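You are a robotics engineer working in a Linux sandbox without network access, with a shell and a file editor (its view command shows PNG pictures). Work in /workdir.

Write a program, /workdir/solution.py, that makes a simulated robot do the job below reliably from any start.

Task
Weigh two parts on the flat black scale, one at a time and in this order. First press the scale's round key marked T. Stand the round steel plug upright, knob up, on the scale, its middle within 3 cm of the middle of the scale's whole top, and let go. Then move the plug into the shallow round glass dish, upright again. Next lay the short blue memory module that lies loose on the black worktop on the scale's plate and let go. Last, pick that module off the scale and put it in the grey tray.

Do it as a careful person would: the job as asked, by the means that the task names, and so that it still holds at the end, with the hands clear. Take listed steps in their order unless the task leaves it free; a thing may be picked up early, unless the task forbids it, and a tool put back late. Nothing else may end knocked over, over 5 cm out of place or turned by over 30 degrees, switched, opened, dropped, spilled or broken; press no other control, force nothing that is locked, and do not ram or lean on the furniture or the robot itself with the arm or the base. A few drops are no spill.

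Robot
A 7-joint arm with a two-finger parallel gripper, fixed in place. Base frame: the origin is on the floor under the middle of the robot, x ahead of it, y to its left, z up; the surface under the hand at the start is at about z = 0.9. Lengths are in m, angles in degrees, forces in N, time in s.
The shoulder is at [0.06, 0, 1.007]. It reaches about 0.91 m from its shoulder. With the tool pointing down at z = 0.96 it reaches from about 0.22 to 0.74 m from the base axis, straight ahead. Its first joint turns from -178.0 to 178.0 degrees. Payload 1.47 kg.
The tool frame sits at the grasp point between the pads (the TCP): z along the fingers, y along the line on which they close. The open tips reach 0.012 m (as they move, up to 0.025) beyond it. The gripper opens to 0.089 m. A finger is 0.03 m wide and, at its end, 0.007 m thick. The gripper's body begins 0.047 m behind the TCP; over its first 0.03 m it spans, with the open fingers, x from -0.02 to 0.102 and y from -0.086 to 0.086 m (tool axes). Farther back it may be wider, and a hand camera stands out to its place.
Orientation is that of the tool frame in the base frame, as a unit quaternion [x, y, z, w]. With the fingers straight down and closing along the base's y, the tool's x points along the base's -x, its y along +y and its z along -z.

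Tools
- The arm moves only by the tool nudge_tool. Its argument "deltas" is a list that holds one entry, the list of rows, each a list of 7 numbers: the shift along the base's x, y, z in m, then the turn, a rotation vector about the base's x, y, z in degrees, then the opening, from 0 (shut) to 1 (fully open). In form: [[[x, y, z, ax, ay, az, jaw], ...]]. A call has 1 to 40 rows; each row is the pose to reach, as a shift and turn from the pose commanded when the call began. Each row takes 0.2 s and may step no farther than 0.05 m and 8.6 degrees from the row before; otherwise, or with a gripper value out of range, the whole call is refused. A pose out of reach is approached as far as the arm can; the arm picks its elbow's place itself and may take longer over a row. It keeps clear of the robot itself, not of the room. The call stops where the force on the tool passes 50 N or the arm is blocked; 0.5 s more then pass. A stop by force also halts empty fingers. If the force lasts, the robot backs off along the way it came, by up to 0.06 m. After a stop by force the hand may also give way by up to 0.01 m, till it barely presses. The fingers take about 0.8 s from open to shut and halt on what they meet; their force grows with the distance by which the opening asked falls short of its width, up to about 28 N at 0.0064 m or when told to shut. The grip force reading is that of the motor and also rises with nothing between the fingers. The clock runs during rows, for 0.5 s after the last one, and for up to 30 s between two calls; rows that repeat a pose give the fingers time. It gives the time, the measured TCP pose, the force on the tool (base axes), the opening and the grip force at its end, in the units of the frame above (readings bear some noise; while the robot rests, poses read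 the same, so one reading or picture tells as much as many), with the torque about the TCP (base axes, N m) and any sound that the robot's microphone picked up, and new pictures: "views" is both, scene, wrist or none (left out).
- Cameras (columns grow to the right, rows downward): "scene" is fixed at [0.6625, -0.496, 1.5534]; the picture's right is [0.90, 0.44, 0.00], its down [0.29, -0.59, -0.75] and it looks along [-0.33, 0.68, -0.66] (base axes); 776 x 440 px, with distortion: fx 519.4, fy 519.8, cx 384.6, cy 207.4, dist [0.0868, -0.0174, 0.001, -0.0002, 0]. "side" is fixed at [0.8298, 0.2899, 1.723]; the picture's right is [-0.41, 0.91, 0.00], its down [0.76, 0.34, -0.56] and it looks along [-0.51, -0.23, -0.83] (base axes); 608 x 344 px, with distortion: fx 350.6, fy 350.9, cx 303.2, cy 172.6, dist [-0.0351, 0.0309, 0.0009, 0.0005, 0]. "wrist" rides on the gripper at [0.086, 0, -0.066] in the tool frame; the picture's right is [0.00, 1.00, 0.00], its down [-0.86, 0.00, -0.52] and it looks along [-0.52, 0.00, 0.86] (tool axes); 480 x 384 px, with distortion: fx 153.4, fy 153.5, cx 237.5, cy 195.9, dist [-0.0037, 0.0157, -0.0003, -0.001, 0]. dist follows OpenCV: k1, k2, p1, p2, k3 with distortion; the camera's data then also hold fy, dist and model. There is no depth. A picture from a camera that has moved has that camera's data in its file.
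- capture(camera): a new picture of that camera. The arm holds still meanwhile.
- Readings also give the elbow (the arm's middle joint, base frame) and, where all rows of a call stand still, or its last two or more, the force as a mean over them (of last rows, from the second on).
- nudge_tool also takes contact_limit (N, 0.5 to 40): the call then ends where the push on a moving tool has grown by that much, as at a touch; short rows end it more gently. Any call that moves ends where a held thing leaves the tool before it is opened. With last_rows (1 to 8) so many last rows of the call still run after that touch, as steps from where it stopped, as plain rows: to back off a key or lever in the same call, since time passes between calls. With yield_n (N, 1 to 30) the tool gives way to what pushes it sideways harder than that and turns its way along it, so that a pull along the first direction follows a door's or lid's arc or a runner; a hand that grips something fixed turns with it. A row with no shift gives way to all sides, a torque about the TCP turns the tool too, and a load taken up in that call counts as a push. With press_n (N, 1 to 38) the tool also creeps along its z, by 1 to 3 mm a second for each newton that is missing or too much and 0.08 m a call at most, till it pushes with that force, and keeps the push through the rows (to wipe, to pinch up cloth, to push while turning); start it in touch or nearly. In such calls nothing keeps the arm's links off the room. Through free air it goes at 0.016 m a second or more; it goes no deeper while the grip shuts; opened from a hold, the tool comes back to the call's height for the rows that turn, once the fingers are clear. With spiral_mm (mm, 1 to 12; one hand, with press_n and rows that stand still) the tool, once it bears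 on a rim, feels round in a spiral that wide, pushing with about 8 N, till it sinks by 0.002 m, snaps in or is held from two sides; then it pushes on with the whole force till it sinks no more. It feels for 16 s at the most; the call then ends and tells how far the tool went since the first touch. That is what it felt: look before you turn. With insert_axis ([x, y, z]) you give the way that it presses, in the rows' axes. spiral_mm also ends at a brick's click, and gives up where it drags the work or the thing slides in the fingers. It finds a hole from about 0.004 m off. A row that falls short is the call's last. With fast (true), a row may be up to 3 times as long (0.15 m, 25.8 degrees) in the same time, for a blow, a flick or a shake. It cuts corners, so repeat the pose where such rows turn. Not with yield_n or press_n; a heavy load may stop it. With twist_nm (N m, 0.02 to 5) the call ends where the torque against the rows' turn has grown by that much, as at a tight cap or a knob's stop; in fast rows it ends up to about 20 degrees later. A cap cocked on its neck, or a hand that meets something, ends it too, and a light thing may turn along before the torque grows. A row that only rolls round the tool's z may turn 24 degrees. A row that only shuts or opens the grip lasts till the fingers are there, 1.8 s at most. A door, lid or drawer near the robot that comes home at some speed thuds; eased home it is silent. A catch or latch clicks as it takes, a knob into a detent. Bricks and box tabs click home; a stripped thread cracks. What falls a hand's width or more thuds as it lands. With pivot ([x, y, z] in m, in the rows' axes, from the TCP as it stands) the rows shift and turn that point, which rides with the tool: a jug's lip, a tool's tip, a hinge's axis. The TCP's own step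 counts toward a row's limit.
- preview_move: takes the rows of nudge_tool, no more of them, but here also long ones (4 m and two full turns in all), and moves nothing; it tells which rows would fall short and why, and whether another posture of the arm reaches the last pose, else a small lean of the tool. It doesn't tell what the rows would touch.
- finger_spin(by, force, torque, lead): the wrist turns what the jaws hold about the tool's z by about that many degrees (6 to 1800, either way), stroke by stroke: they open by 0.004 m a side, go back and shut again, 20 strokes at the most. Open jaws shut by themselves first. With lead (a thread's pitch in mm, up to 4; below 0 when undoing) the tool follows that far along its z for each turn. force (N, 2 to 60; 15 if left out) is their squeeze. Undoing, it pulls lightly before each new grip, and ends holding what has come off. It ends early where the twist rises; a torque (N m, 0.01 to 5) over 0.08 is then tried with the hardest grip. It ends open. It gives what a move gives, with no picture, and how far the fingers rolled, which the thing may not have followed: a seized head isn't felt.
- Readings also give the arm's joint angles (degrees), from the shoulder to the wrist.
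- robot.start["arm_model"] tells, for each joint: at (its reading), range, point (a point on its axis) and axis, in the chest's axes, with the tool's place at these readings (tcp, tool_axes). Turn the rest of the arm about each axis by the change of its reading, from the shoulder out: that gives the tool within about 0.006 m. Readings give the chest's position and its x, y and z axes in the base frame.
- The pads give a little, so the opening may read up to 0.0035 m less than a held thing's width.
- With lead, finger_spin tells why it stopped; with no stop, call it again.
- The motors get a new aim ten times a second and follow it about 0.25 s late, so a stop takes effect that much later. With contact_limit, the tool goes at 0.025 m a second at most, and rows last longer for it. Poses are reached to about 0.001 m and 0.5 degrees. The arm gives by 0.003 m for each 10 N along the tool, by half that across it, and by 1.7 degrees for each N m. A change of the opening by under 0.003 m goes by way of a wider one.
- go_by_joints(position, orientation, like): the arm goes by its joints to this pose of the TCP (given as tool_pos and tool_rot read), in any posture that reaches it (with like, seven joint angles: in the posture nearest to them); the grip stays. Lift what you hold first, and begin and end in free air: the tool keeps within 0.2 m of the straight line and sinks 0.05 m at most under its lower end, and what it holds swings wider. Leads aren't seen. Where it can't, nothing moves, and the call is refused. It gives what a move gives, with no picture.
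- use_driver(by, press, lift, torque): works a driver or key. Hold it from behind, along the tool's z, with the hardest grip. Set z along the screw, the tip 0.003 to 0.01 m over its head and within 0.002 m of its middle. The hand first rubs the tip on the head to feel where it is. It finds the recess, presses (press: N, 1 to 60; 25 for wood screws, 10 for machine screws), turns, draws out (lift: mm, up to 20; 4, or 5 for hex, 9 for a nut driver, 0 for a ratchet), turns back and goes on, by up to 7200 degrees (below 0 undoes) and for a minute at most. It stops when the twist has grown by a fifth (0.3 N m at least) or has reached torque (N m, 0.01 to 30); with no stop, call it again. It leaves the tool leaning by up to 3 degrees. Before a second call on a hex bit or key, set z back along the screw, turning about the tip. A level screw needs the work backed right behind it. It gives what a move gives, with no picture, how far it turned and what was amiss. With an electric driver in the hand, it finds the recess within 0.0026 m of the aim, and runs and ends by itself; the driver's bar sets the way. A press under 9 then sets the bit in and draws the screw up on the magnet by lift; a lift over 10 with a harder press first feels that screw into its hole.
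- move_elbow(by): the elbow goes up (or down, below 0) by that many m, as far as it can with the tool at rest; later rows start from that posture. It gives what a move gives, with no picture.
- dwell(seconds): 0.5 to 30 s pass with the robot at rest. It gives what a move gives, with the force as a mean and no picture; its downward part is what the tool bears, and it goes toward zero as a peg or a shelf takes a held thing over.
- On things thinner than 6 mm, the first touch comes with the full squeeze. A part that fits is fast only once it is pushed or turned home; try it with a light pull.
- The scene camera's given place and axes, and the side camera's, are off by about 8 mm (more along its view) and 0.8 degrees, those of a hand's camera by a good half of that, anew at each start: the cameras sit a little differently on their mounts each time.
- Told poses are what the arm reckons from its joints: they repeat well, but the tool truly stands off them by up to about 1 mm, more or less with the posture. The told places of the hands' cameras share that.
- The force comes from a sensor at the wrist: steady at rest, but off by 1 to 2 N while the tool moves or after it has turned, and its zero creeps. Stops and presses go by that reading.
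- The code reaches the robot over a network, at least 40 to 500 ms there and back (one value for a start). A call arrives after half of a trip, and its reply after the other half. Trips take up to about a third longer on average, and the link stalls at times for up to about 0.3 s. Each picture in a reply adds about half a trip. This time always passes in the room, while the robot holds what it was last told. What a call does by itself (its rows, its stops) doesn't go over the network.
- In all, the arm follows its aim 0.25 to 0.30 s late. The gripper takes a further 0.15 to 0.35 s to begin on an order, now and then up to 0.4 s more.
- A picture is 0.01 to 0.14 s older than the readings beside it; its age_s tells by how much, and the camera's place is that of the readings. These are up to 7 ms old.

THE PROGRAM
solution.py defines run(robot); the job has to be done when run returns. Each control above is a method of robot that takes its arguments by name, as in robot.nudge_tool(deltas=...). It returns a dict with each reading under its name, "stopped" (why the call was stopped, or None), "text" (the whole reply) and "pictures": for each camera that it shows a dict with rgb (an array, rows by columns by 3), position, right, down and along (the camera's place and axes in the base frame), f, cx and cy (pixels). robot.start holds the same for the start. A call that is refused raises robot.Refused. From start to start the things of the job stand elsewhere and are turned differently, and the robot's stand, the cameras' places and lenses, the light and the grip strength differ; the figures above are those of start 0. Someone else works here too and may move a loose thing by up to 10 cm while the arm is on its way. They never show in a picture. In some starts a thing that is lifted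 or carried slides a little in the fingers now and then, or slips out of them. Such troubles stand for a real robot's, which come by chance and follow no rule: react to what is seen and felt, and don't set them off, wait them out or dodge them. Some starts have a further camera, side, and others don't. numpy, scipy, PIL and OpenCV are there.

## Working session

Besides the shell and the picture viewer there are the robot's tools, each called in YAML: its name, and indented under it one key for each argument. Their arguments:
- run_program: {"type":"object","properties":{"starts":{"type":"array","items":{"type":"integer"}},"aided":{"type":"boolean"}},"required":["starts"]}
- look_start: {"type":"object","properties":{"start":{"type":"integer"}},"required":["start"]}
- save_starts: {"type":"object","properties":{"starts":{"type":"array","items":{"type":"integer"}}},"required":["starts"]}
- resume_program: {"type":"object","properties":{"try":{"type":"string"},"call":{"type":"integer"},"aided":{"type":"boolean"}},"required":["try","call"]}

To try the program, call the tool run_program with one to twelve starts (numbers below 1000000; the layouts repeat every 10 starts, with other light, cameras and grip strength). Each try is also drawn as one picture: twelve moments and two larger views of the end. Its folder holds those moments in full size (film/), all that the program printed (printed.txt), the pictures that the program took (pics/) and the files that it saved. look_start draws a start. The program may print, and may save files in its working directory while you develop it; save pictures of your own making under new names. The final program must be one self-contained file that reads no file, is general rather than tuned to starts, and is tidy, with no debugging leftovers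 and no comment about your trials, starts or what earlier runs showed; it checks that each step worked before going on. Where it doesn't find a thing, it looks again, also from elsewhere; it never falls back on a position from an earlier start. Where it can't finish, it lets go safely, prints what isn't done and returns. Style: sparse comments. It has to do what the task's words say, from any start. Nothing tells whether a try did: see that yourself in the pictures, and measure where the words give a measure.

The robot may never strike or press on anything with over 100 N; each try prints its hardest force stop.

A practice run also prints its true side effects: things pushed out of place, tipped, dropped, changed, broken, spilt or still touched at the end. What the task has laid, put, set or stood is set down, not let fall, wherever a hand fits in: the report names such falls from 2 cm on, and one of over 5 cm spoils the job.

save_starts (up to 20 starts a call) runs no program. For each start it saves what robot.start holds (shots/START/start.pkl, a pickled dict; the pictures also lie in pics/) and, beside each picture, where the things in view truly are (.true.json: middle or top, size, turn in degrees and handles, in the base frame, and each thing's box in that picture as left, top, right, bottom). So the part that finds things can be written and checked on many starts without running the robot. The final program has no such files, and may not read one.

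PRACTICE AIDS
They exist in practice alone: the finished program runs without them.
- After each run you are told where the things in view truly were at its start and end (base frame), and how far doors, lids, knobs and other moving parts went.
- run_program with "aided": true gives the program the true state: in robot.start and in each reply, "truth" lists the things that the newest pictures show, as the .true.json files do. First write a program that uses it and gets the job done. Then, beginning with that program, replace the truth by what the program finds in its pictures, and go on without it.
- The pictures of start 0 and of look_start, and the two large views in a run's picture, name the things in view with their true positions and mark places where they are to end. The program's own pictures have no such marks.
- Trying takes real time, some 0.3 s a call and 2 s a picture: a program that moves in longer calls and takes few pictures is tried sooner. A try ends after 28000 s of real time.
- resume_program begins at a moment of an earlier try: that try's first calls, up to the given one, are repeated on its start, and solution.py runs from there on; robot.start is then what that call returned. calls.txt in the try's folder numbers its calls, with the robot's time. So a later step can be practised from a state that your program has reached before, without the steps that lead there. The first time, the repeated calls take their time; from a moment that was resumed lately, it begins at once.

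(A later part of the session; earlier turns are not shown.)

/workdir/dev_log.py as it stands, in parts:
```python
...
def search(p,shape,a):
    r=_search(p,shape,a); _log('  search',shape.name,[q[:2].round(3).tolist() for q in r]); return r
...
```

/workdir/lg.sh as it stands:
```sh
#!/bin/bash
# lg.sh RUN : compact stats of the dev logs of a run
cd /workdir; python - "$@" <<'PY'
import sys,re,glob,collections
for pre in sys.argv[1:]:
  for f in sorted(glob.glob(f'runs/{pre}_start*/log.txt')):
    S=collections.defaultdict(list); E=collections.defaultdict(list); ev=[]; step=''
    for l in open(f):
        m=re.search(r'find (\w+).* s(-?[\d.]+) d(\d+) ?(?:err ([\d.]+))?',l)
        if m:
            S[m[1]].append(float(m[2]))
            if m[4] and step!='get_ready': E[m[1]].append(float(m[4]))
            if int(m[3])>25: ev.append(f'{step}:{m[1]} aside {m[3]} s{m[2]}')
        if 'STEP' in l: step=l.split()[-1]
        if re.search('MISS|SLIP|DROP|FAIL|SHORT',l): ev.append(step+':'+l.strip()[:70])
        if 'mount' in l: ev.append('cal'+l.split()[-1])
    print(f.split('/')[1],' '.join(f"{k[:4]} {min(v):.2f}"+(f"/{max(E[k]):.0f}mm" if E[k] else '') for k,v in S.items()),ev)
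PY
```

run_program:
  starts: [40,41,42,43,44,45,46,47,48,49]

```text
start 40: the program ran to its end; ended at 273 s after 128 calls; force stops 0; side effects: none; picture: runs/033_start40/film.png
truly, at the start (base frame, m): bench scale tare button middle [0.579, -0.135, 0.919], slid to -0.0 (shut 0.0, open 0.002); plug middle [0.38, 0.026, 0.913], turned -108.0 degrees; bench scale pan top [0.614, -0.023, 0.918], turned -45.0 degrees; glass dish middle [0.362, 0.291, 0.907], turned 13.0 degrees; laptop memory module middle [0.596, 0.233, 0.905], turned 117.0 degrees; laptop tray middle [0.476, 0.162, 0.916], turned 146.0 degrees; laptop memory module middle [0.516, 0.157, 0.905], turned 153.0 degrees; bench scale middle [0.601, -0.035, 0.909], turned -45.0 degrees; memory module middle [0.594, 0.256, 0.902], turned -54.0 degrees; thin PTFE tubing middle [0.572, 0.393, 0.972]; memory module middle [0.599, 0.297, 0.901], turned -54.0 degrees; flow cell middle [0.527, 0.418, 0.943], turned -67.0 degrees; thick silicone tubing middle [0.603, 0.425, 1.087]
truly, at the end (base frame, m): bench scale tare button middle [0.579, -0.135, 0.919], slid to -0.0 (shut 0.0, open 0.002); plug middle [0.355, 0.299, 0.917], turned -54.0 degrees; bench scale pan top [0.614, -0.023, 0.918], turned -45.0 degrees; glass dish middle [0.355, 0.299, 0.907], turned 12.0 degrees; laptop memory module middle [0.439, 0.184, 0.906], turned 146.0 degrees; laptop tray middle [0.476, 0.162, 0.916], turned 146.0 degrees; laptop memory module middle [0.516, 0.157, 0.905], turned 153.0 degrees; memory module middle [0.591, 0.254, 0.902], turned -54.0 degrees; memory module middle [0.599, 0.297, 0.901], turned -54.0 degrees; thin PTFE tubing middle [0.572, 0.393, 0.972]; flow cell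 middle [0.527, 0.418, 0.943], turned -67.0 degrees; thick silicone tubing middle [0.688, 0.308, 0.969]; luer collar middle [0.641, 0.394, 1.007], turned -49.0 degrees; luer socket middle [0.644, 0.395, 1.016], turned -49.0 degrees; thick silicone tubing middle [0.603, 0.425, 1.087]; thick silicone tubing middle [0.631, 0.386, 0.937]
truly, parts that move: bench scale tare button slides from 0 (shut) to 2 (open) mm: -0 at the start, -0 to 1.5 on the way, -0 at the end; white tube clamp turns from 0 (shut) to 60 (open) degrees: -0 at the start, -0 to -0 on the way, -0 at the end; right reagent cupboard door turns from 0 (shut) to 108 (open) degrees: 0 at the start, 0 to 0 on the way, 0 at the end; tube clamp catch slides from 0 (shut) to 5 (open) mm: -0 at the start, -0 to -0 on the way, -0 at the end
All steps are done.

start 41: the program ran to its end; ended at 300 s after 128 calls; force stops 0; side effects: none; picture: runs/033_start41/film.png
truly, at the start (base frame, m): bench scale tare button middle [0.614, -0.029, 0.919], slid to -0.0 (shut 0.0, open 0.002); plug middle [0.37, 0.174, 0.913], turned 146.0 degrees; bench scale pan top [0.649, 0.084, 0.918], turned -45.0 degrees; glass dish middle [0.209, 0.327, 0.907], turned 162.0 degrees; laptop memory module middle [0.631, 0.339, 0.905], turned 117.0 degrees; laptop tray middle [0.45, 0.293, 0.916], turned 147.0 degrees; bench scale middle [0.636, 0.071, 0.909], turned -45.0 degrees; laptop memory module middle [0.49, 0.289, 0.905], turned 154.0 degrees
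truly, at the end (base frame, m): bench scale tare button middle [0.614, -0.029, 0.919], slid to -0.0 (shut 0.0, open 0.002); plug middle [0.203, 0.331, 0.917], turned 172.0 degrees; bench scale pan top [0.649, 0.084, 0.918], turned -45.0 degrees; glass dish middle [0.203, 0.331, 0.907], turned 162.0 degrees; laptop memory module middle [0.411, 0.315, 0.906], turned 147.0 degrees; laptop tray middle [0.45, 0.293, 0.916], turned 147.0 degrees; laptop memory module middle [0.49, 0.289, 0.905], turned 154.0 degrees; memory module middle [0.626, 0.361, 0.901], turned -54.0 degrees; flow cell middle [0.563, 0.524, 0.943], turned -66.0 degrees; memory module middle [0.634, 0.403, 0.901], turned -54.0 degrees; thin PTFE tubing middle [0.607, 0.499, 0.972]; memory module middle [0.458, 0.586, 0.933], turned -71.0 degrees; thick silicone tubing middle [0.638, 0.531, 1.087]; memory module middle [0.467, 0.591, 0.92], turned -71.0 degrees; memory module middle [0.442, 0.597, 0.919], turned -71.0 degrees; luer collar middle [0.647, 0.513, 1.136], turned -46.0 degrees
truly, parts that move: bench scale tare button slides from 0 (shut) to 2 (open) mm: -0 at the start, -0 to 1.5 on the way, -0 at the end; white tube clamp turns from 0 (shut) to 60 (open) degrees: -0 at the start, -0 to -0 on the way, -0 at the end; pump power switch turns from -14 (shut) to 14 (open) degrees: 14 at the start, 14 to 14 on the way, 14 at the end; pump speed dial turns from 0 (shut) to 270 (open) degrees: 129.6 at the start, 129.6 to 129.6 on the way, 129.6 at the end; tube clamp catch slides from 0 (shut) to 5 (open) mm: -0 at the start, -0 to -0 on the way, -0 at the end
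All steps are done.

start 42: the program ran to its end; ended at 369 s after 147 calls; force stops 0; side effects: none; picture: runs/033_start42/film.png
truly, at the start (base frame, m): bench scale tare button middle [0.615, -0.099, 0.919], slid to -0.0 (shut 0.0, open 0.002); plug middle [0.403, 0.038, 0.913], turned -64.0 degrees; bench scale pan top [0.649, 0.013, 0.918], turned -45.0 degrees; glass dish middle [0.352, 0.126, 0.907], turned 137.0 degrees; laptop memory module middle [0.631, 0.268, 0.905], turned 117.0 degrees; laptop tray middle [0.425, 0.241, 0.916], turned -45.0 degrees; laptop memory module middle [0.386, 0.253, 0.905], turned -38.0 degrees; memory module middle [0.458, 0.515, 0.933], turned -71.0 degrees; luer collar middle [0.647, 0.443, 1.136], turned -46.0 degrees; white vent plug middle [0.537, 0.535, 1.034], turned -45.0 degrees; flow cell middle [0.563, 0.453, 0.943], turned -66.0 degrees; memory module middle [0.429, 0.531, 0.919], turned -71.0 degrees; memory module middle [0.442, 0.527, 0.919], turned -71.0 degrees; thick silicone tubing middle [0.638, 0.461, 1.087]; white vent plug middle [0.495, 0.565, 1.014], turned -45.0 degrees; luer collar middle [0.642, 0.444, 1.056], turned -38.0 degrees
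truly, at the end (base frame, m): bench scale tare button middle [0.615, -0.099, 0.919], slid to -0.0 (shut 0.0, open 0.002); plug middle [0.339, 0.139, 0.917], turned -6.0 degrees; bench scale pan top [0.649, 0.013, 0.918], turned -45.0 degrees; glass dish middle [0.339, 0.139, 0.907], turned 134.0 degrees; laptop memory module middle [0.453, 0.214, 0.906], turned 134.0 degrees; laptop tray middle [0.425, 0.241, 0.916], turned -45.0 degrees; laptop memory module middle [0.386, 0.253, 0.905], turned -38.0 degrees; flow cell middle [0.563, 0.453, 0.943], turned -66.0 degrees; memory module middle [0.626, 0.29, 0.902], turned -54.0 degrees; thin PTFE tubing middle [0.607, 0.428, 0.972]; memory module middle [0.634, 0.332, 0.901], turned -54.0 degrees; memory module middle [0.458, 0.515, 0.933], turned -71.0 degrees; memory module middle [0.467, 0.521, 0.92], turned -71.0 degrees; memory module middle [0.442, 0.527, 0.919], turned -71.0 degrees; memory module middle [0.429, 0.531, 0.919], turned -71.0 degrees; luer collar middle [0.642, 0.444, 1.056], turned -38.0 degrees
truly, parts that move: bench scale tare button slides from 0 (shut) to 2 (open) mm: -0 at the start, -0 to 1.5 on the way, -0 at the end; white tube clamp turns from 0 (shut) to 60 (open) degrees: -0 at the start, -0 to -0 on the way, -0 at the end; right reagent cupboard door turns from 0 (shut) to 108 (open) degrees: 0 at the start, 0 to 0 on the way, 0 at the end; tube clamp catch slides from 0 (shut) to 5 (open) mm: -0 at the start, -0 to -0 on the way, -0 at the end
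All steps are done.

start 43: the program ran to its end; ended at 339 s after 143 calls; force stops 0; side effects: none; picture: runs/033_start43/film.png
truly, at the start (base frame, m): bench scale tare button middle [0.65, -0.064, 0.919], slid to -0.0 (shut 0.0, open 0.002); plug middle [0.501, 0.059, 0.913], turned -129.0 degrees; bench scale pan top [0.684, 0.048, 0.918], turned -45.0 degrees; glass dish middle [0.334, 0.26, 0.907], turned -64.0 degrees; laptop memory module middle [0.666, 0.304, 0.905], turned 117.0 degrees; laptop tray middle [0.516, 0.219, 0.916], turned -45.0 degrees
truly, at the end (base frame, m): bench scale tare button middle [0.65, -0.064, 0.919], slid to -0.0 (shut 0.0, open 0.002); plug middle [0.327, 0.265, 0.917], turned -84.0 degrees; bench scale pan top [0.684, 0.048, 0.918], turned -45.0 degrees; glass dish middle [0.327, 0.265, 0.907], turned -66.0 degrees; laptop memory module middle [0.545, 0.188, 0.906], turned 135.0 degrees; laptop tray middle [0.516, 0.219, 0.916], turned -45.0 degrees; laptop memory module middle [0.478, 0.231, 0.905], turned -38.0 degrees; memory module middle [0.662, 0.325, 0.901], turned -54.0 degrees; memory module middle [0.669, 0.368, 0.901], turned -54.0 degrees; thin PTFE tubing middle [0.642, 0.464, 0.972]; flow cell middle [0.598, 0.489, 0.943], turned -66.0 degrees; luer socket middle [0.676, 0.474, 1.048], turned -38.0 degrees; luer collar middle [0.678, 0.479, 1.056], turned -38.0 degrees; thick silicone tubing middle [0.758, 0.379, 0.969]; bench scale middle [0.672, 0.036, 0.909], turned -45.0 degrees; luer collar middle [0.711, 0.465, 1.007], turned -49.0 degrees
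truly, parts that move: bench scale tare button slides from 0 (shut) to 2 (open) mm: -0 at the start, -0 to 1.5 on the way, -0 at the end; white tube clamp turns from 0 (shut) to 60 (open) degrees: -0 at the start, -0 to -0 on the way, -0 at the end; tube clamp catch slides from 0 (shut) to 5 (open) mm: -0 at the start, -0 to -0 on the way, -0 at the end
All steps are done.

start 44: the program ran to its end; ended at 284 s after 127 calls; force stops 0; side effects: none; picture: runs/033_start44/film.png
truly, at the start (base frame, m): bench scale tare button middle [0.615, -0.17, 0.919], slid to -0.0 (shut 0.0, open 0.002); plug middle [0.418, -0.019, 0.913], turned 57.0 degrees; bench scale pan top [0.649, -0.058, 0.918], turned -45.0 degrees; glass dish middle [0.268, 0.231, 0.907], turned -164.0 degrees; laptop memory module middle [0.631, 0.198, 0.905], turned 117.0 degrees; laptop tray middle [0.496, 0.127, 0.916], turned -26.0 degrees; bench scale middle [0.636, -0.07, 0.909], turned -45.0 degrees; laptop memory module middle [0.455, 0.126, 0.905], turned -19.0 degrees; pump plug middle [0.837, -0.191, 1.07], turned -45.0 degrees
truly, at the end (base frame, m): bench scale tare button middle [0.615, -0.17, 0.919], slid to -0.0 (shut 0.0, open 0.002); plug middle [0.264, 0.238, 0.917], turned 107.0 degrees; bench scale pan top [0.649, -0.058, 0.918], turned -45.0 degrees; glass dish middle [0.263, 0.238, 0.907], turned -162.0 degrees; laptop memory module middle [0.531, 0.108, 0.906], turned 154.0 degrees; laptop tray middle [0.496, 0.127, 0.916], turned -26.0 degrees; laptop memory module middle [0.455, 0.126, 0.905], turned -19.0 degrees; memory module middle [0.626, 0.219, 0.901], turned -54.0 degrees; memory module middle [0.634, 0.262, 0.901],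 turned -54.0 degrees; thin PTFE tubing middle [0.607, 0.358, 0.972]; flow cell middle [0.563, 0.383, 0.943], turned -66.0 degrees; luer socket middle [0.64, 0.368, 1.048], turned -38.0 degrees; luer collar middle [0.642, 0.373, 1.056], turned -38.0 degrees; thick silicone tubing middle [0.723, 0.273, 0.969]; luer collar middle [0.676, 0.359, 1.007], turned -49.0 degrees; thick silicone tubing middle [0.638, 0.39, 1.087]
truly, parts that move: bench scale tare button slides from 0 (shut) to 2 (open) mm: -0 at the start, -0 to 1.5 on the way, -0 at the end; white tube clamp turns from 0 (shut) to 60 (open) degrees: -0 at the start, -0 to -0 on the way, -0 at the end; pump rotor turns from 0 (shut) to 360 (open) degrees: -0 at the start, -0 to -0 on the way, -0 at the end; tube clamp catch slides from 0 (shut) to 5 (open) mm: -0 at the start, -0 to -0 on the way, -0 at the end
All steps are done.

start 45: the program ran to its end; ended at 282 s after 128 calls; force stops 0; side effects: none; picture: runs/033_start45/film.png
truly, at the start (base frame, m): bench scale tare button middle [0.579, -0.135, 0.919], slid to -0.0 (shut 0.0, open 0.002); plug middle [0.344, 0.025, 0.913], turned -91.0 degrees; bench scale pan top [0.614, -0.022, 0.918], turned -45.0 degrees; glass dish middle [0.237, 0.269, 0.907], turned 66.0 degrees; laptop memory module middle [0.596, 0.233, 0.905], turned 117.0 degrees; laptop tray middle [0.466, 0.142, 0.916], turned 107.0 degrees; bench scale middle [0.601, -0.035, 0.909], turned -45.0 degrees; laptop memory module middle [0.494, 0.114, 0.905], turned 114.0 degrees; pump plug middle [0.802, -0.155, 1.07], turned -45.0 degrees
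truly, at the end (base frame, m): bench scale tare button middle [0.579, -0.135, 0.919], slid to -0.0 (shut 0.0, open 0.002); plug middle [0.234, 0.275, 0.917], turned -42.0 degrees; bench scale pan top [0.614, -0.022, 0.918], turned -45.0 degrees; glass dish middle [0.234, 0.275, 0.907], turned 67.0 degrees; laptop memory module middle [0.456, 0.181, 0.906], turned 107.0 degrees; laptop tray middle [0.466, 0.142, 0.916], turned 107.0 degrees; laptop memory module middle [0.495, 0.114, 0.905], turned 114.0 degrees; memory module middle [0.591, 0.254, 0.901], turned -54.0 degrees; memory module middle [0.599, 0.297, 0.901], turned -54.0 degrees; thin PTFE tubing middle [0.572, 0.393, 0.972]; thick silicone tubing middle [0.688, 0.308, 0.969]; flow cell middle [0.527, 0.418, 0.943], turned -66.0 degrees; luer collar middle [0.607, 0.409, 1.056], turned -38.0 degrees; bench scale middle [0.601, -0.035, 0.909], turned -45.0 degrees; thick silicone tubing middle [0.631, 0.386, 0.937]; thick silicone tubing middle [0.603, 0.425, 1.087]
truly, parts that move: bench scale tare button slides from 0 (shut) to 2 (open) mm: -0 at the start, -0 to 1.5 on the way, -0 at the end; white tube clamp turns from 0 (shut) to 60 (open) degrees: -0 at the start, -0 to -0 on the way, -0 at the end; max key slides from 0 (shut) to 2 (open) mm: -0 at the start, -0 to -0 on the way, -0 at the end; tube clamp catch slides from 0 (shut) to 5 (open) mm: -0 at the start, -0 to -0 on the way, -0 at the end; run key slides from 0 (shut) to 2 (open) mm: -0 at the start, -0 to -0 on the way, -0 at the end
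All steps are done.

start 46: the program ran to its end; ended at 287 s after 131 calls; force stops 0; side effects: none; picture: runs/033_start46/film.png
truly, at the start (base frame, m): bench scale tare button middle [0.65, -0.064, 0.919], slid to -0.0 (shut 0.0, open 0.002); plug middle [0.428, 0.079, 0.913], turned 144.0 degrees; bench scale pan top [0.684, 0.048, 0.918], turned -45.0 degrees; glass dish middle [0.291, 0.235, 0.907], turned -8.0 degrees; laptop memory module middle [0.666, 0.304, 0.905], turned 117.0 degrees; laptop tray middle [0.516, 0.219, 0.916], turned -45.0 degrees; laptop memory module middle [0.478, 0.231, 0.905], turned -38.0 degrees; memory module middle [0.493, 0.551, 0.933], turned -71.0 degrees
truly, at the end (base frame, m): bench scale tare button middle [0.65, -0.064, 0.919], slid to -0.0 (shut 0.0, open 0.002); plug middle [0.282, 0.244, 0.917], turned -174.0 degrees; bench scale pan top [0.684, 0.048, 0.918], turned -45.0 degrees; glass dish middle [0.282, 0.244, 0.907], turned -9.0 degrees; laptop memory module middle [0.543, 0.19, 0.906], turned 135.0 degrees; laptop tray middle [0.516, 0.219, 0.916], turned -45.0 degrees; laptop memory module middle [0.478, 0.231, 0.905], turned -38.0 degrees; memory module middle [0.662, 0.325, 0.901], turned -54.0 degrees; memory module middle [0.669, 0.368, 0.901], turned -54.0 degrees; thin PTFE tubing middle [0.642, 0.464, 0.972]; flow cell middle [0.598, 0.489, 0.943], turned -66.0 degrees; luer socket middle [0.676, 0.474, 1.048], turned -38.0 degrees; luer collar middle [0.678, 0.479, 1.056], turned -38.0 degrees; thick silicone tubing middle [0.758, 0.379, 0.969]; bench scale middle [0.672, 0.036, 0.909], turned -45.0 degrees; luer collar middle [0.711, 0.465, 1.007], turned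 -49.0 degrees
truly, parts that move: bench scale tare button slides from 0 (shut) to 2 (open) mm: -0 at the start, -0 to 1.5 on the way, -0 at the end; white tube clamp turns from 0 (shut) to 60 (open) degrees: -0 at the start, -0 to -0 on the way, -0 at the end; tube clamp catch slides from 0 (shut) to 5 (open) mm: -0 at the start, -0 to -0 on the way, -0 at the end
All steps are done.

start 47: the program ran to its end; ended at 276 s after 129 calls; force stops 0; side effects: none; picture: runs/033_start47/film.png
truly, at the start (base frame, m): bench scale tare button middle [0.614, -0.029, 0.919], slid to -0.0 (shut 0.0, open 0.002); plug middle [0.27, 0.231, 0.913], turned 132.0 degrees; bench scale pan top [0.649, 0.084, 0.918], turned -45.0 degrees; glass dish middle [0.389, 0.401, 0.907], turned 145.0 degrees; laptop memory module middle [0.631, 0.339, 0.905], turned 117.0 degrees; laptop tray middle [0.481, 0.255, 0.916], turned -45.0 degrees; bench scale middle [0.636, 0.071, 0.909], turned -45.0 degrees; laptop memory module middle [0.442, 0.267, 0.905], turned -38.0 degrees; pump plug middle [0.837, -0.049, 1.07], turned -45.0 degrees
truly, at the end (base frame, m): bench scale tare button middle [0.614, -0.029, 0.919], slid to -0.0 (shut 0.0, open 0.002); plug middle [0.384, 0.408, 0.917], turned 135.0 degrees; bench scale pan top [0.649, 0.084, 0.918], turned -45.0 degrees; glass dish middle [0.384, 0.408, 0.907], turned 146.0 degrees; laptop memory module middle [0.512, 0.225, 0.906], turned 135.0 degrees; laptop tray middle [0.481, 0.255, 0.916], turned -45.0 degrees; laptop memory module middle [0.442, 0.267, 0.905], turned -38.0 degrees; memory module middle [0.627, 0.36, 0.902], turned -54.0 degrees; memory module middle [0.634, 0.403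, 0.901], turned -54.0 degrees; thin PTFE tubing middle [0.607, 0.499, 0.972]; flow cell middle [0.563, 0.524, 0.943], turned -66.0 degrees; luer socket middle [0.64, 0.51, 1.048], turned -38.0 degrees; luer collar middle [0.642, 0.515, 1.056], turned -38.0 degrees; thick silicone tubing middle [0.723, 0.414, 0.969]; bench scale middle [0.636, 0.071, 0.909], turned -45.0 degrees; luer collar middle [0.676, 0.5, 1.007], turned -49.0 degrees
truly, parts that move: bench scale tare button slides from 0 (shut) to 2 (open) mm: -0 at the start, -0 to 1.5 on the way, -0 at the end; white tube clamp turns from 0 (shut) to 60 (open) degrees: -0 at the start, -0 to -0 on the way, -0 at the end; tube clamp catch slides from 0 (shut) to 5 (open) mm: -0 at the start, -0 to -0 on the way, -0 at the end
All steps are done.

start 48: the program ran to its end; ended at 298 s after 131 calls; force stops 0; side effects: none; picture: runs/033_start48/film.png
truly, at the start (base frame, m): bench scale tare button middle [0.685, -0.099, 0.919], slid to -0.0 (shut 0.0, open 0.002); plug middle [0.485, 0.05, 0.913], turned -34.0 degrees; bench scale pan top [0.72, 0.013, 0.918], turned -45.0 degrees; glass dish middle [0.251, 0.292, 0.907], turned -13.0 degrees; laptop memory module middle [0.702, 0.268, 0.905], turned 117.0 degrees; laptop tray middle [0.522, 0.214, 0.916], turned -40.0 degrees; laptop memory module middle [0.483, 0.223, 0.905], turned -33.0 degrees
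truly, at the end (base frame, m): bench scale tare button middle [0.685, -0.099, 0.919], slid to -0.0 (shut 0.0, open 0.002); plug middle [0.244, 0.298, 0.917], turned 17.0 degrees; bench scale pan top [0.72, 0.013, 0.918], turned -45.0 degrees; glass dish middle [0.245, 0.298, 0.907], turned -12.0 degrees; laptop memory module middle [0.554, 0.186, 0.906], turned 140.0 degrees; laptop tray middle [0.522, 0.214, 0.916], turned -40.0 degrees; laptop memory module middle [0.483, 0.223, 0.905], turned -33.0 degrees; memory module middle [0.697, 0.29, 0.901], turned -54.0 degrees; memory module middle [0.705, 0.332, 0.901], turned -54.0 degrees; thin PTFE tubing middle [0.678, 0.429, 0.972]; flow cell middle [0.633, 0.453, 0.943], turned -66.0 degrees; luer socket middle [0.711, 0.439, 1.048], turned -38.0 degrees; luer collar middle [0.713, 0.444, 1.056], turned -38.0 degrees; memory module middle [0.528, 0.516, 0.933], turned -71.0 degrees; thick silicone tubing middle [0.709, 0.461, 1.087]; luer collar middle [0.747, 0.43, 1.007], turned -49.0 degrees
truly, parts that move: bench scale tare button slides from 0 (shut) to 2 (open) mm: -0 at the start, -0 to 1.5 on the way, -0 at the end; white tube clamp turns from 0 (shut) to 60 (open) degrees: -0 at the start, -0 to -0 on the way, -0 at the end; tube clamp catch slides from 0 (shut) to 5 (open) mm: -0 at the start, -0 to -0 on the way, -0 at the end
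All steps are done.

start 49: the program ran to its end; ended at 308 s after 128 calls; force stops 0; side effects: none; picture: runs/033_start49/film.png
truly, at the start (base frame, m): bench scale tare button middle [0.579, -0.135, 0.919], slid to -0.0 (shut 0.0, open 0.002); plug middle [0.338, 0.03, 0.913], turned 30.0 degrees; bench scale pan top [0.614, -0.022, 0.918], turned -45.0 degrees; glass dish middle [0.137, 0.232, 0.907], turned 40.0 degrees; laptop memory module middle [0.596, 0.233, 0.905], turned 117.0 degrees; laptop tray middle [0.445, 0.149, 0.916], turned -45.0 degrees; laptop memory module middle [0.407, 0.161, 0.905], turned -38.0 degrees; white vent plug middle [0.502, 0.5, 1.034], turned -45.0 degrees; memory module middle [0.422, 0.48, 0.933], turned -71.0 degrees; white vent plug middle [0.459, 0.53, 1.014], turned -45.0 degrees; flow cell middle [0.527, 0.418, 0.943], turned -66.0 degrees; memory module middle [0.394, 0.495, 0.919], turned -71.0 degrees; bluish PTFE tubing middle [0.462, 0.554, 1.057]; memory module middle [0.407, 0.491, 0.919], turned -71.0 degrees; blue ported cap middle [0.512, 0.501, 0.976], turned -45.0 degrees; memory module middle [0.432, 0.485, 0.92], turned -71.0 degrees
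truly, at the end (base frame, m): bench scale tare button middle [0.579, -0.135, 0.919], slid to -0.0 (shut 0.0, open 0.002); plug middle [0.131, 0.237, 0.917], turned 79.0 degrees; bench scale pan top [0.614, -0.022, 0.918], turned -45.0 degrees; glass dish middle [0.132, 0.237, 0.907], turned 38.0 degrees; laptop memory module middle [0.472, 0.12, 0.906], turned 136.0 degrees; laptop tray middle [0.445, 0.149, 0.916], turned -45.0 degrees; laptop memory module middle [0.407, 0.161, 0.905], turned -38.0 degrees; memory module middle [0.591, 0.254, 0.902], turned -55.0 degrees; memory module middle [0.598, 0.297, 0.901], turned -54.0 degrees; thin PTFE tubing middle [0.572, 0.393, 0.972]; flow cell middle [0.527, 0.418, 0.943], turned -66.0 degrees; thick silicone tubing middle [0.688, 0.308, 0.969]; bench scale middle [0.601, -0.035, 0.909], turned -45.0 degrees; luer collar middle [0.641, 0.394, 1.007], turned -49.0 degrees; luer socket middle [0.644, 0.395, 1.016], turned -49.0 degrees; thick silicone tubing middle [0.631, 0.386, 0.937]
truly, parts that move: bench scale tare button slides from 0 (shut) to 2 (open) mm: -0 at the start, -0 to 1.5 on the way, -0 at the end; white tube clamp turns from 0 (shut) to 60 (open) degrees: -0 at the start, -0 to -0 on the way, -0 at the end; right reagent cupboard door turns from 0 (shut) to 108 (open) degrees: 0 at the start, 0 to 0 on the way, 0 at the end; left reagent cupboard door turns from 0 (shut) to 108 (open) degrees: 0 at the start, 0 to 0 on the way, 0 at the end; pump power switch turns from -14 (shut) to 14 (open) degrees: 14 at the start, 14 to 14 on the way, 14 at the end; tube clamp catch slides from 0 (shut) to 5 (open) mm: -0 at the start, -0 to -0 on the way, -0 at the end; run key slides from 0 (shut) to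 2 (open) mm: -0 at the start, -0 to -0 on the way, -0 at the end
All steps are done.
```

```bash
cd /workdir; ./lg.sh 033 | cut -c1-400; sed -n '/STEP store_plug/,/STEP weigh_module/p' runs/033_start42/log.txt | cut -c1-140; sed -n '/STEP weigh_plug/,/STEP store_plug/p' runs/033_start43/log.txt | cut -c1-140
```

```text
033_start40 scal 0.63 disp 0.88 tray 0.57 plug 0.76 dish 0.66 modu 0.51 ['cal0.11']
033_start41 scal 0.53 disp 0.66 tray 0.57 plug 0.70 dish 0.72 modu 0.52 ['cal0.1']
033_start42 scal 0.48 disp 0.76 tray 0.53 plug 0.62 dish 0.44 modu 0.49 ['cal0.17', 'weigh_plug:[88] MISS the fingers did not close on it None [0.4151 0.0305 0.9328] ', 'weigh_plug:plug aside 50 s0.65']
033_start43 scal 0.65 disp 0.83 tray 0.57 plug 0.70 dish 0.68 modu 0.48 ['cal0.07', 'weigh_plug:[84] MISS the fingers did not close on it None [0.5004 0.0603 0.9265] ', 'weigh_plug:plug aside 79 s0.70']
033_start44 scal 0.61 disp 0.83 tray 0.54 plug 0.56 dish 0.58 modu 0.46 ['cal0.12']
033_start45 scal 0.56 disp 0.80 tray 0.56 plug 0.68 dish 0.69 modu 0.52 ['cal0.16']
033_start46 scal 0.44 disp 0.61 tray 0.56 plug 0.60 dish 0.62 modu 0.47 ['cal0.07']
033_start47 scal 0.61 disp 0.85 tray 0.54 plug 0.62 dish 0.70 modu 0.50 ['cal0.11']
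033_start48 scal 0.48 disp 0.82 tray 0.53 plug 0.64 dish 0.59 modu 0.49 ['cal0.08', 'weigh_plug:plug aside 34 s0.65', 'weigh_plug:plug aside 53 s0.64']
033_start49 scal 0.57 disp 0.64 tray 0.54 plug 0.57 dish 0.57 modu 0.47 ['cal0.09']
[145] STEP store_plug
[145]   search dish [[0.348, 0.128]]
[150]   find dish [0.354 0.125 0.9  ] y0 s0.44 d7 
[153]   find plug [ 0.636 -0.003  0.918] y0 s0.75 d0 
[156]   find plug [ 0.637 -0.003  0.918] y0 s0.75 d0 
[165]     stop stopped in row 19: the force [0.637, -0.0023, 0.9492, 79.6115, -0.3376, 0.1321] tips [0.9242 0.9244]
[168]     grasp 0.0204
[171]   WAY [[0.446, 0.049]]
[176]   find dish [0.352 0.126 0.9  ] y0 s0.56 d3 
[184]     stop stopped in row 17: the force [0.3435, 0.1342, 0.9485, 133.9493, 0.3007, -0.1213] tips [0.9225 0.9224]
[196]     stop stopped in row 17: the force [0.3444, 0.1339, 0.947, 134.0562, 4.0036, -0.046] tips [0.9201 0.92  ]
[198]     stop stopped in row 3: the force  [0.3437, 0.1338, 0.9468, 133.9445, 3.296, 0.1557] tips [0.92 0.92]
[204]     stop stopped in row 17: the force [0.3406, 0.1375, 0.947, 134.053, 4.2145, 0.0437] tips [0.92 0.92]
[206]     stop stopped in row 3: the force  [0.341, 0.1374, 0.9472, 134.0582, 3.537, -0.1195] tips [0.9204 0.9203]
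[212]     stop stopped in row 18: the force [0.3364, 0.1402, 0.9454, 133.9431, 3.4014, 0.2006] tips [0.9185 0.9186]
[216]     stop stopped in row 12: the force [0.3378, 0.1401, 0.938, 133.7394, 0.7066, -0.1964] tips [0.9119 0.9118]
[222]   find plug [0.34  0.139 0.904] y0 s0.62 d2 
[222] STEP weigh_module
[54] STEP weigh_plug
[56]   find scale [ 0.61  -0.025  0.9  ] y45 s0.71 d0 
[56]   search tray [[0.515, 0.219]]
[60]   find tray [0.515 0.216 0.9  ] y135 s0.62 d3 
[60]   search plug [[0.5, 0.058]]
[66]   find plug [0.5  0.06 0.9 ] y0 s0.81 d2 
[70]   find plug [0.5  0.06 0.9 ] y0 s0.80 d1 
[81]     stop stopped in row 26: the force [0.5007, 0.0602, 0.9241, 87.7307, -0.1556, -0.3272] tips [0.8994 0.8991]
[84] MISS the fingers did not close on it None [0.5004 0.0603 0.9265] 0.008
[84]     grasp 0.008
[90]   find scale [ 0.61  -0.025  0.9  ] y45 s0.71 d0 
[94]   find tray [0.515 0.217 0.9  ] y135 s0.59 d1 
[96]   find plug [0.442 0.114 0.9  ] y0 s0.70 d79 
[99]   find plug [0.442 0.112 0.9  ] y0 s0.78 d2 
[102]   find plug [0.442 0.113 0.9  ] y0 s0.85 d1 
[111]     stop stopped in row 18: the force [0.4426, 0.1133, 0.9308, 96.1618, 0.0853, 0.0766] tips [0.9059 0.906 ]
[114]     grasp 0.0199
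[116]   WAY [[0.539, 0.03]]
[126]     stop stopped in row 19: the force [0.6694, 0.0356, 0.9516, 83.6761, 0.1529, 0.1708] tips [0.9255 0.9256]
[135]   find plug [0.668 0.035 0.918] y0 s0.83 d1 
[137]   find scale [ 0.61  -0.025  0.9  ] y45 s0.71 d0 
[137] STEP store_plug
```

```bash
cd /workdir && python - <<'E'
import glob,re
for f in sorted(glob.glob('runs/0[123]*_start*/log.txt')):
    L=open(f).read().splitlines()
    out=[]
    for i,l in enumerate(L):
        if 'find dish' in l and i+1<len(L) and 'stop' in L[i+1]:
            st=[]; j=i+1
            while j<len(L) and 'stop' in L[j]:
                m=re.search(r'row (\d+).*?\[(.*?)\]',L[j][8:]); v=eval(m[2]); st.append(f'r{m[1]} z{v[2]*1000-900:.1f} p{v[4]:.1f}'); j+=1
            out.append(' | '.join(st)+(' '+L[j][:60] if j<len(L) and 'MISS' in L[j] else ''))
    if out: print(f.split('/')[1],*out)
E
```

```text
010_start20 r16 z47.9 p-0.3 | r11 z37.1 p0.1
010_start21 r17 z47.7 p0.1 | r10 z37.2 p-0.1
010_start22 r18 z47.7 p0.0 | r11 z36.6 p0.4
010_start23 r8 z54.3 p0.1 | r17 z52.1 p4.0 | r13 z44.1 p1.6
010_start24 r16 z47.9 p-0.1 | r7 z49.4 p12.0 | r15 z39.4 p4.8
010_start25 r18 z48.0 p-0.2 | r18 z46.4 p3.8 | r4 z46.4 p2.9 | r13 z47.0 p6.6 | r14 z38.5 p2.6
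010_start26 r19 z47.7 p0.1 | r10 z36.5 p0.1
010_start28 r17 z48.2 p-0.0 | r17 z46.5 p4.3 | r2 z46.3 p3.9 | r11 z37.4 p-0.2
010_start29 r18 z47.6 p0.2 | r11 z36.9 p0.0
021_start1 r8 z54.2 p-0.1 | r10 z43.3 p0.2
021_start13 r18 z47.3 p-0.2 | r16 z45.9 p5.1 | r2 z46.0 p4.5 | r12 z36.5 p-0.3
021_start16 r19 z48.6 p-0.0 | r10 z37.6 p0.2
021_start17 r18 z47.7 p-0.2 | r19 z44.7 p2.8 | r13 z37.1 p0.7
021_start2 r16 z48.5 p-0.1 | r11 z37.7 p0.0
021_start8 r17 z48.1 p-0.1 | r12 z37.1 p0.1
026_start1 r18 z47.1 p0.1 | r17 z45.5 p4.1 | r3 z45.5 p3.6 | r10 z36.5 p-0.3
026_start2 r17 z48.5 p0.0 | r17 z46.7 p4.0 | r3 z46.5 p3.3 | r11 z37.5 p0.0
026_start7 r20 z47.8 p-0.1 | r11 z37.0 p-0.3
027_start0 r17 z47.8 p0.0 | r17 z45.8 p4.3 | r4 z45.6 p3.6 | r12 z36.7 p-0.4
027_start3 r19 z47.3 p0.0 | r18 z45.8 p3.0 | r4 z45.7 p2.6 | r11 z36.0 p-0.2
027_start4 r19 z47.2 p-0.1 | r8 z48.3 p10.7 | r3 z48.7 p10.1 | r9 z36.6 p-0.1
027_start5 r16 z48.3 p0.1 | r10 z36.8 p-0.1
027_start8 r17 z48.6 p0.2 | r10 z37.8 p0.1
027_start9 r19 z47.7 p-0.1 | r18 z45.1 p3.3 | r12 z37.4 p1.3
028_start30 r17 z48.2 p0.0 | r18 z45.6 p3.3 | r14 z37.7 p0.9
028_start31 r18 z47.8 p0.1 | r9 z36.9 p0.3
028_start32 r16 z47.9 p-0.0 | r11 z37.0 p0.0
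028_start33 r18 z48.7 p0.2 | r10 z37.8 p-0.0
028_start34 r17 z48.1 p0.1 | r11 z36.9 p0.1
028_start35 r16 z48.9 p-0.1 | r10 z49.3 p9.4 | r6 z46.7 p7.3 | r16 z48.0 p4.6 | r15 z38.3 p1.2
028_start36 r17 z48.2 p0.0 | r15 z46.6 p5.7 | r15 z37.9 p1.5
028_start37 r20 z47.8 p-0.0 | r17 z46.1 p4.1 | r3 z46.1 p3.7 | r12 z36.8 p-0.2
028_start38 r19 z47.1 p-0.1 | r11 z36.3 p0.1
028_start39 r5 z57.4 p-0.1 | r11 z46.4 p0.1
029_start0 r19 z47.8 p0.2 | r18 z45.8 p3.2 | r14 z37.3 p1.1
029_start2 r14 z48.8 p-0.1 | r10 z37.4 p0.1
029_start6 r19 z47.5 p0.1 | r10 z36.7 p0.1
029_start7 r18 z47.8 p0.1 | r19 z46.1 p2.7 | r4 z46.1 p2.2 | r12 z36.9 p-0.2
029_start9 r19 z47.8 p0.2 | r19 z45.2 p2.8 | r3 z45.5 p1.9 | r10 z37.4 p-0.1
030_start0 r18 z47.9 p-0.0 | r12 z48.2 p8.0 | r17 z37.0 p2.2
030_start2 r16 z48.5 p-0.1 | r18 z47.1 p3.7 | r3 z46.7 p3.1 | r17 z46.2 p3.5 | r2 z46.1 p3.4 | r9 z38.1 p0.1
030_start4 r18 z47.3 p0.0 | r12 z36.6 p-0.1
030_start5 r20 z47.9 p0.1 | r15 z46.4 p6.0 | r13 z37.8 p2.0
030_start6 r20 z47.8 p0.3 | r18 z45.5 p3.1 | r13 z37.4 p1.1
030_start7 r20 z47.6 p-0.1 | r11 z36.6 p0.3
030_start9 r18 z48.0 p0.2 | r18 z45.0 p3.6 | r5 z43.8 p2.3 | r20 z46.3 p2.0 | r4 z46.3 p1.4 | r9 z38.0 p0.1
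031_start1 r18 z47.6 p-0.1 | r16 z44.7 p5.0 | r14 z37.4 p1.7
032_start4 r19 z47.4 p-0.0 | r19 z44.9 p2.8 | r13 z37.1 p0.7
033_start40 r19 z47.6 p-0.5 | r11 z36.7 p0.2
033_start41 r19 z47.0 p0.1 | r9 z36.2 p0.1
033_start42 r17 z48.5 p0.3 | r17 z47.0 p4.0 | r3 z46.8 p3.3 | r17 z47.0 p4.2 | r3 z47.2 p3.5 | r18 z45.4 p3.4 | r12 z38.0 p0.7
033_start43 r16 z48.2 p0.2 | r11 z37.1 p-0.1
033_start44 r18 z48.0 p0.0 | r11 z37.1 p-0.1
033_start45 r17 z47.5 p0.0 | r10 z36.8 p-0.0
033_start46 r18 z47.7 p-0.2 | r18 z45.8 p3.6 | r2 z45.9 p3.0 | r10 z36.8 p-0.3
033_start47 r11 z52.7 p0.3 | r12 z41.6 p0.0
033_start48 r17 z47.8 p0.2 | r10 z36.5 p-0.1
033_start49 r18 z47.8 p-0.1 | r10 z36.8 p-0.0
```

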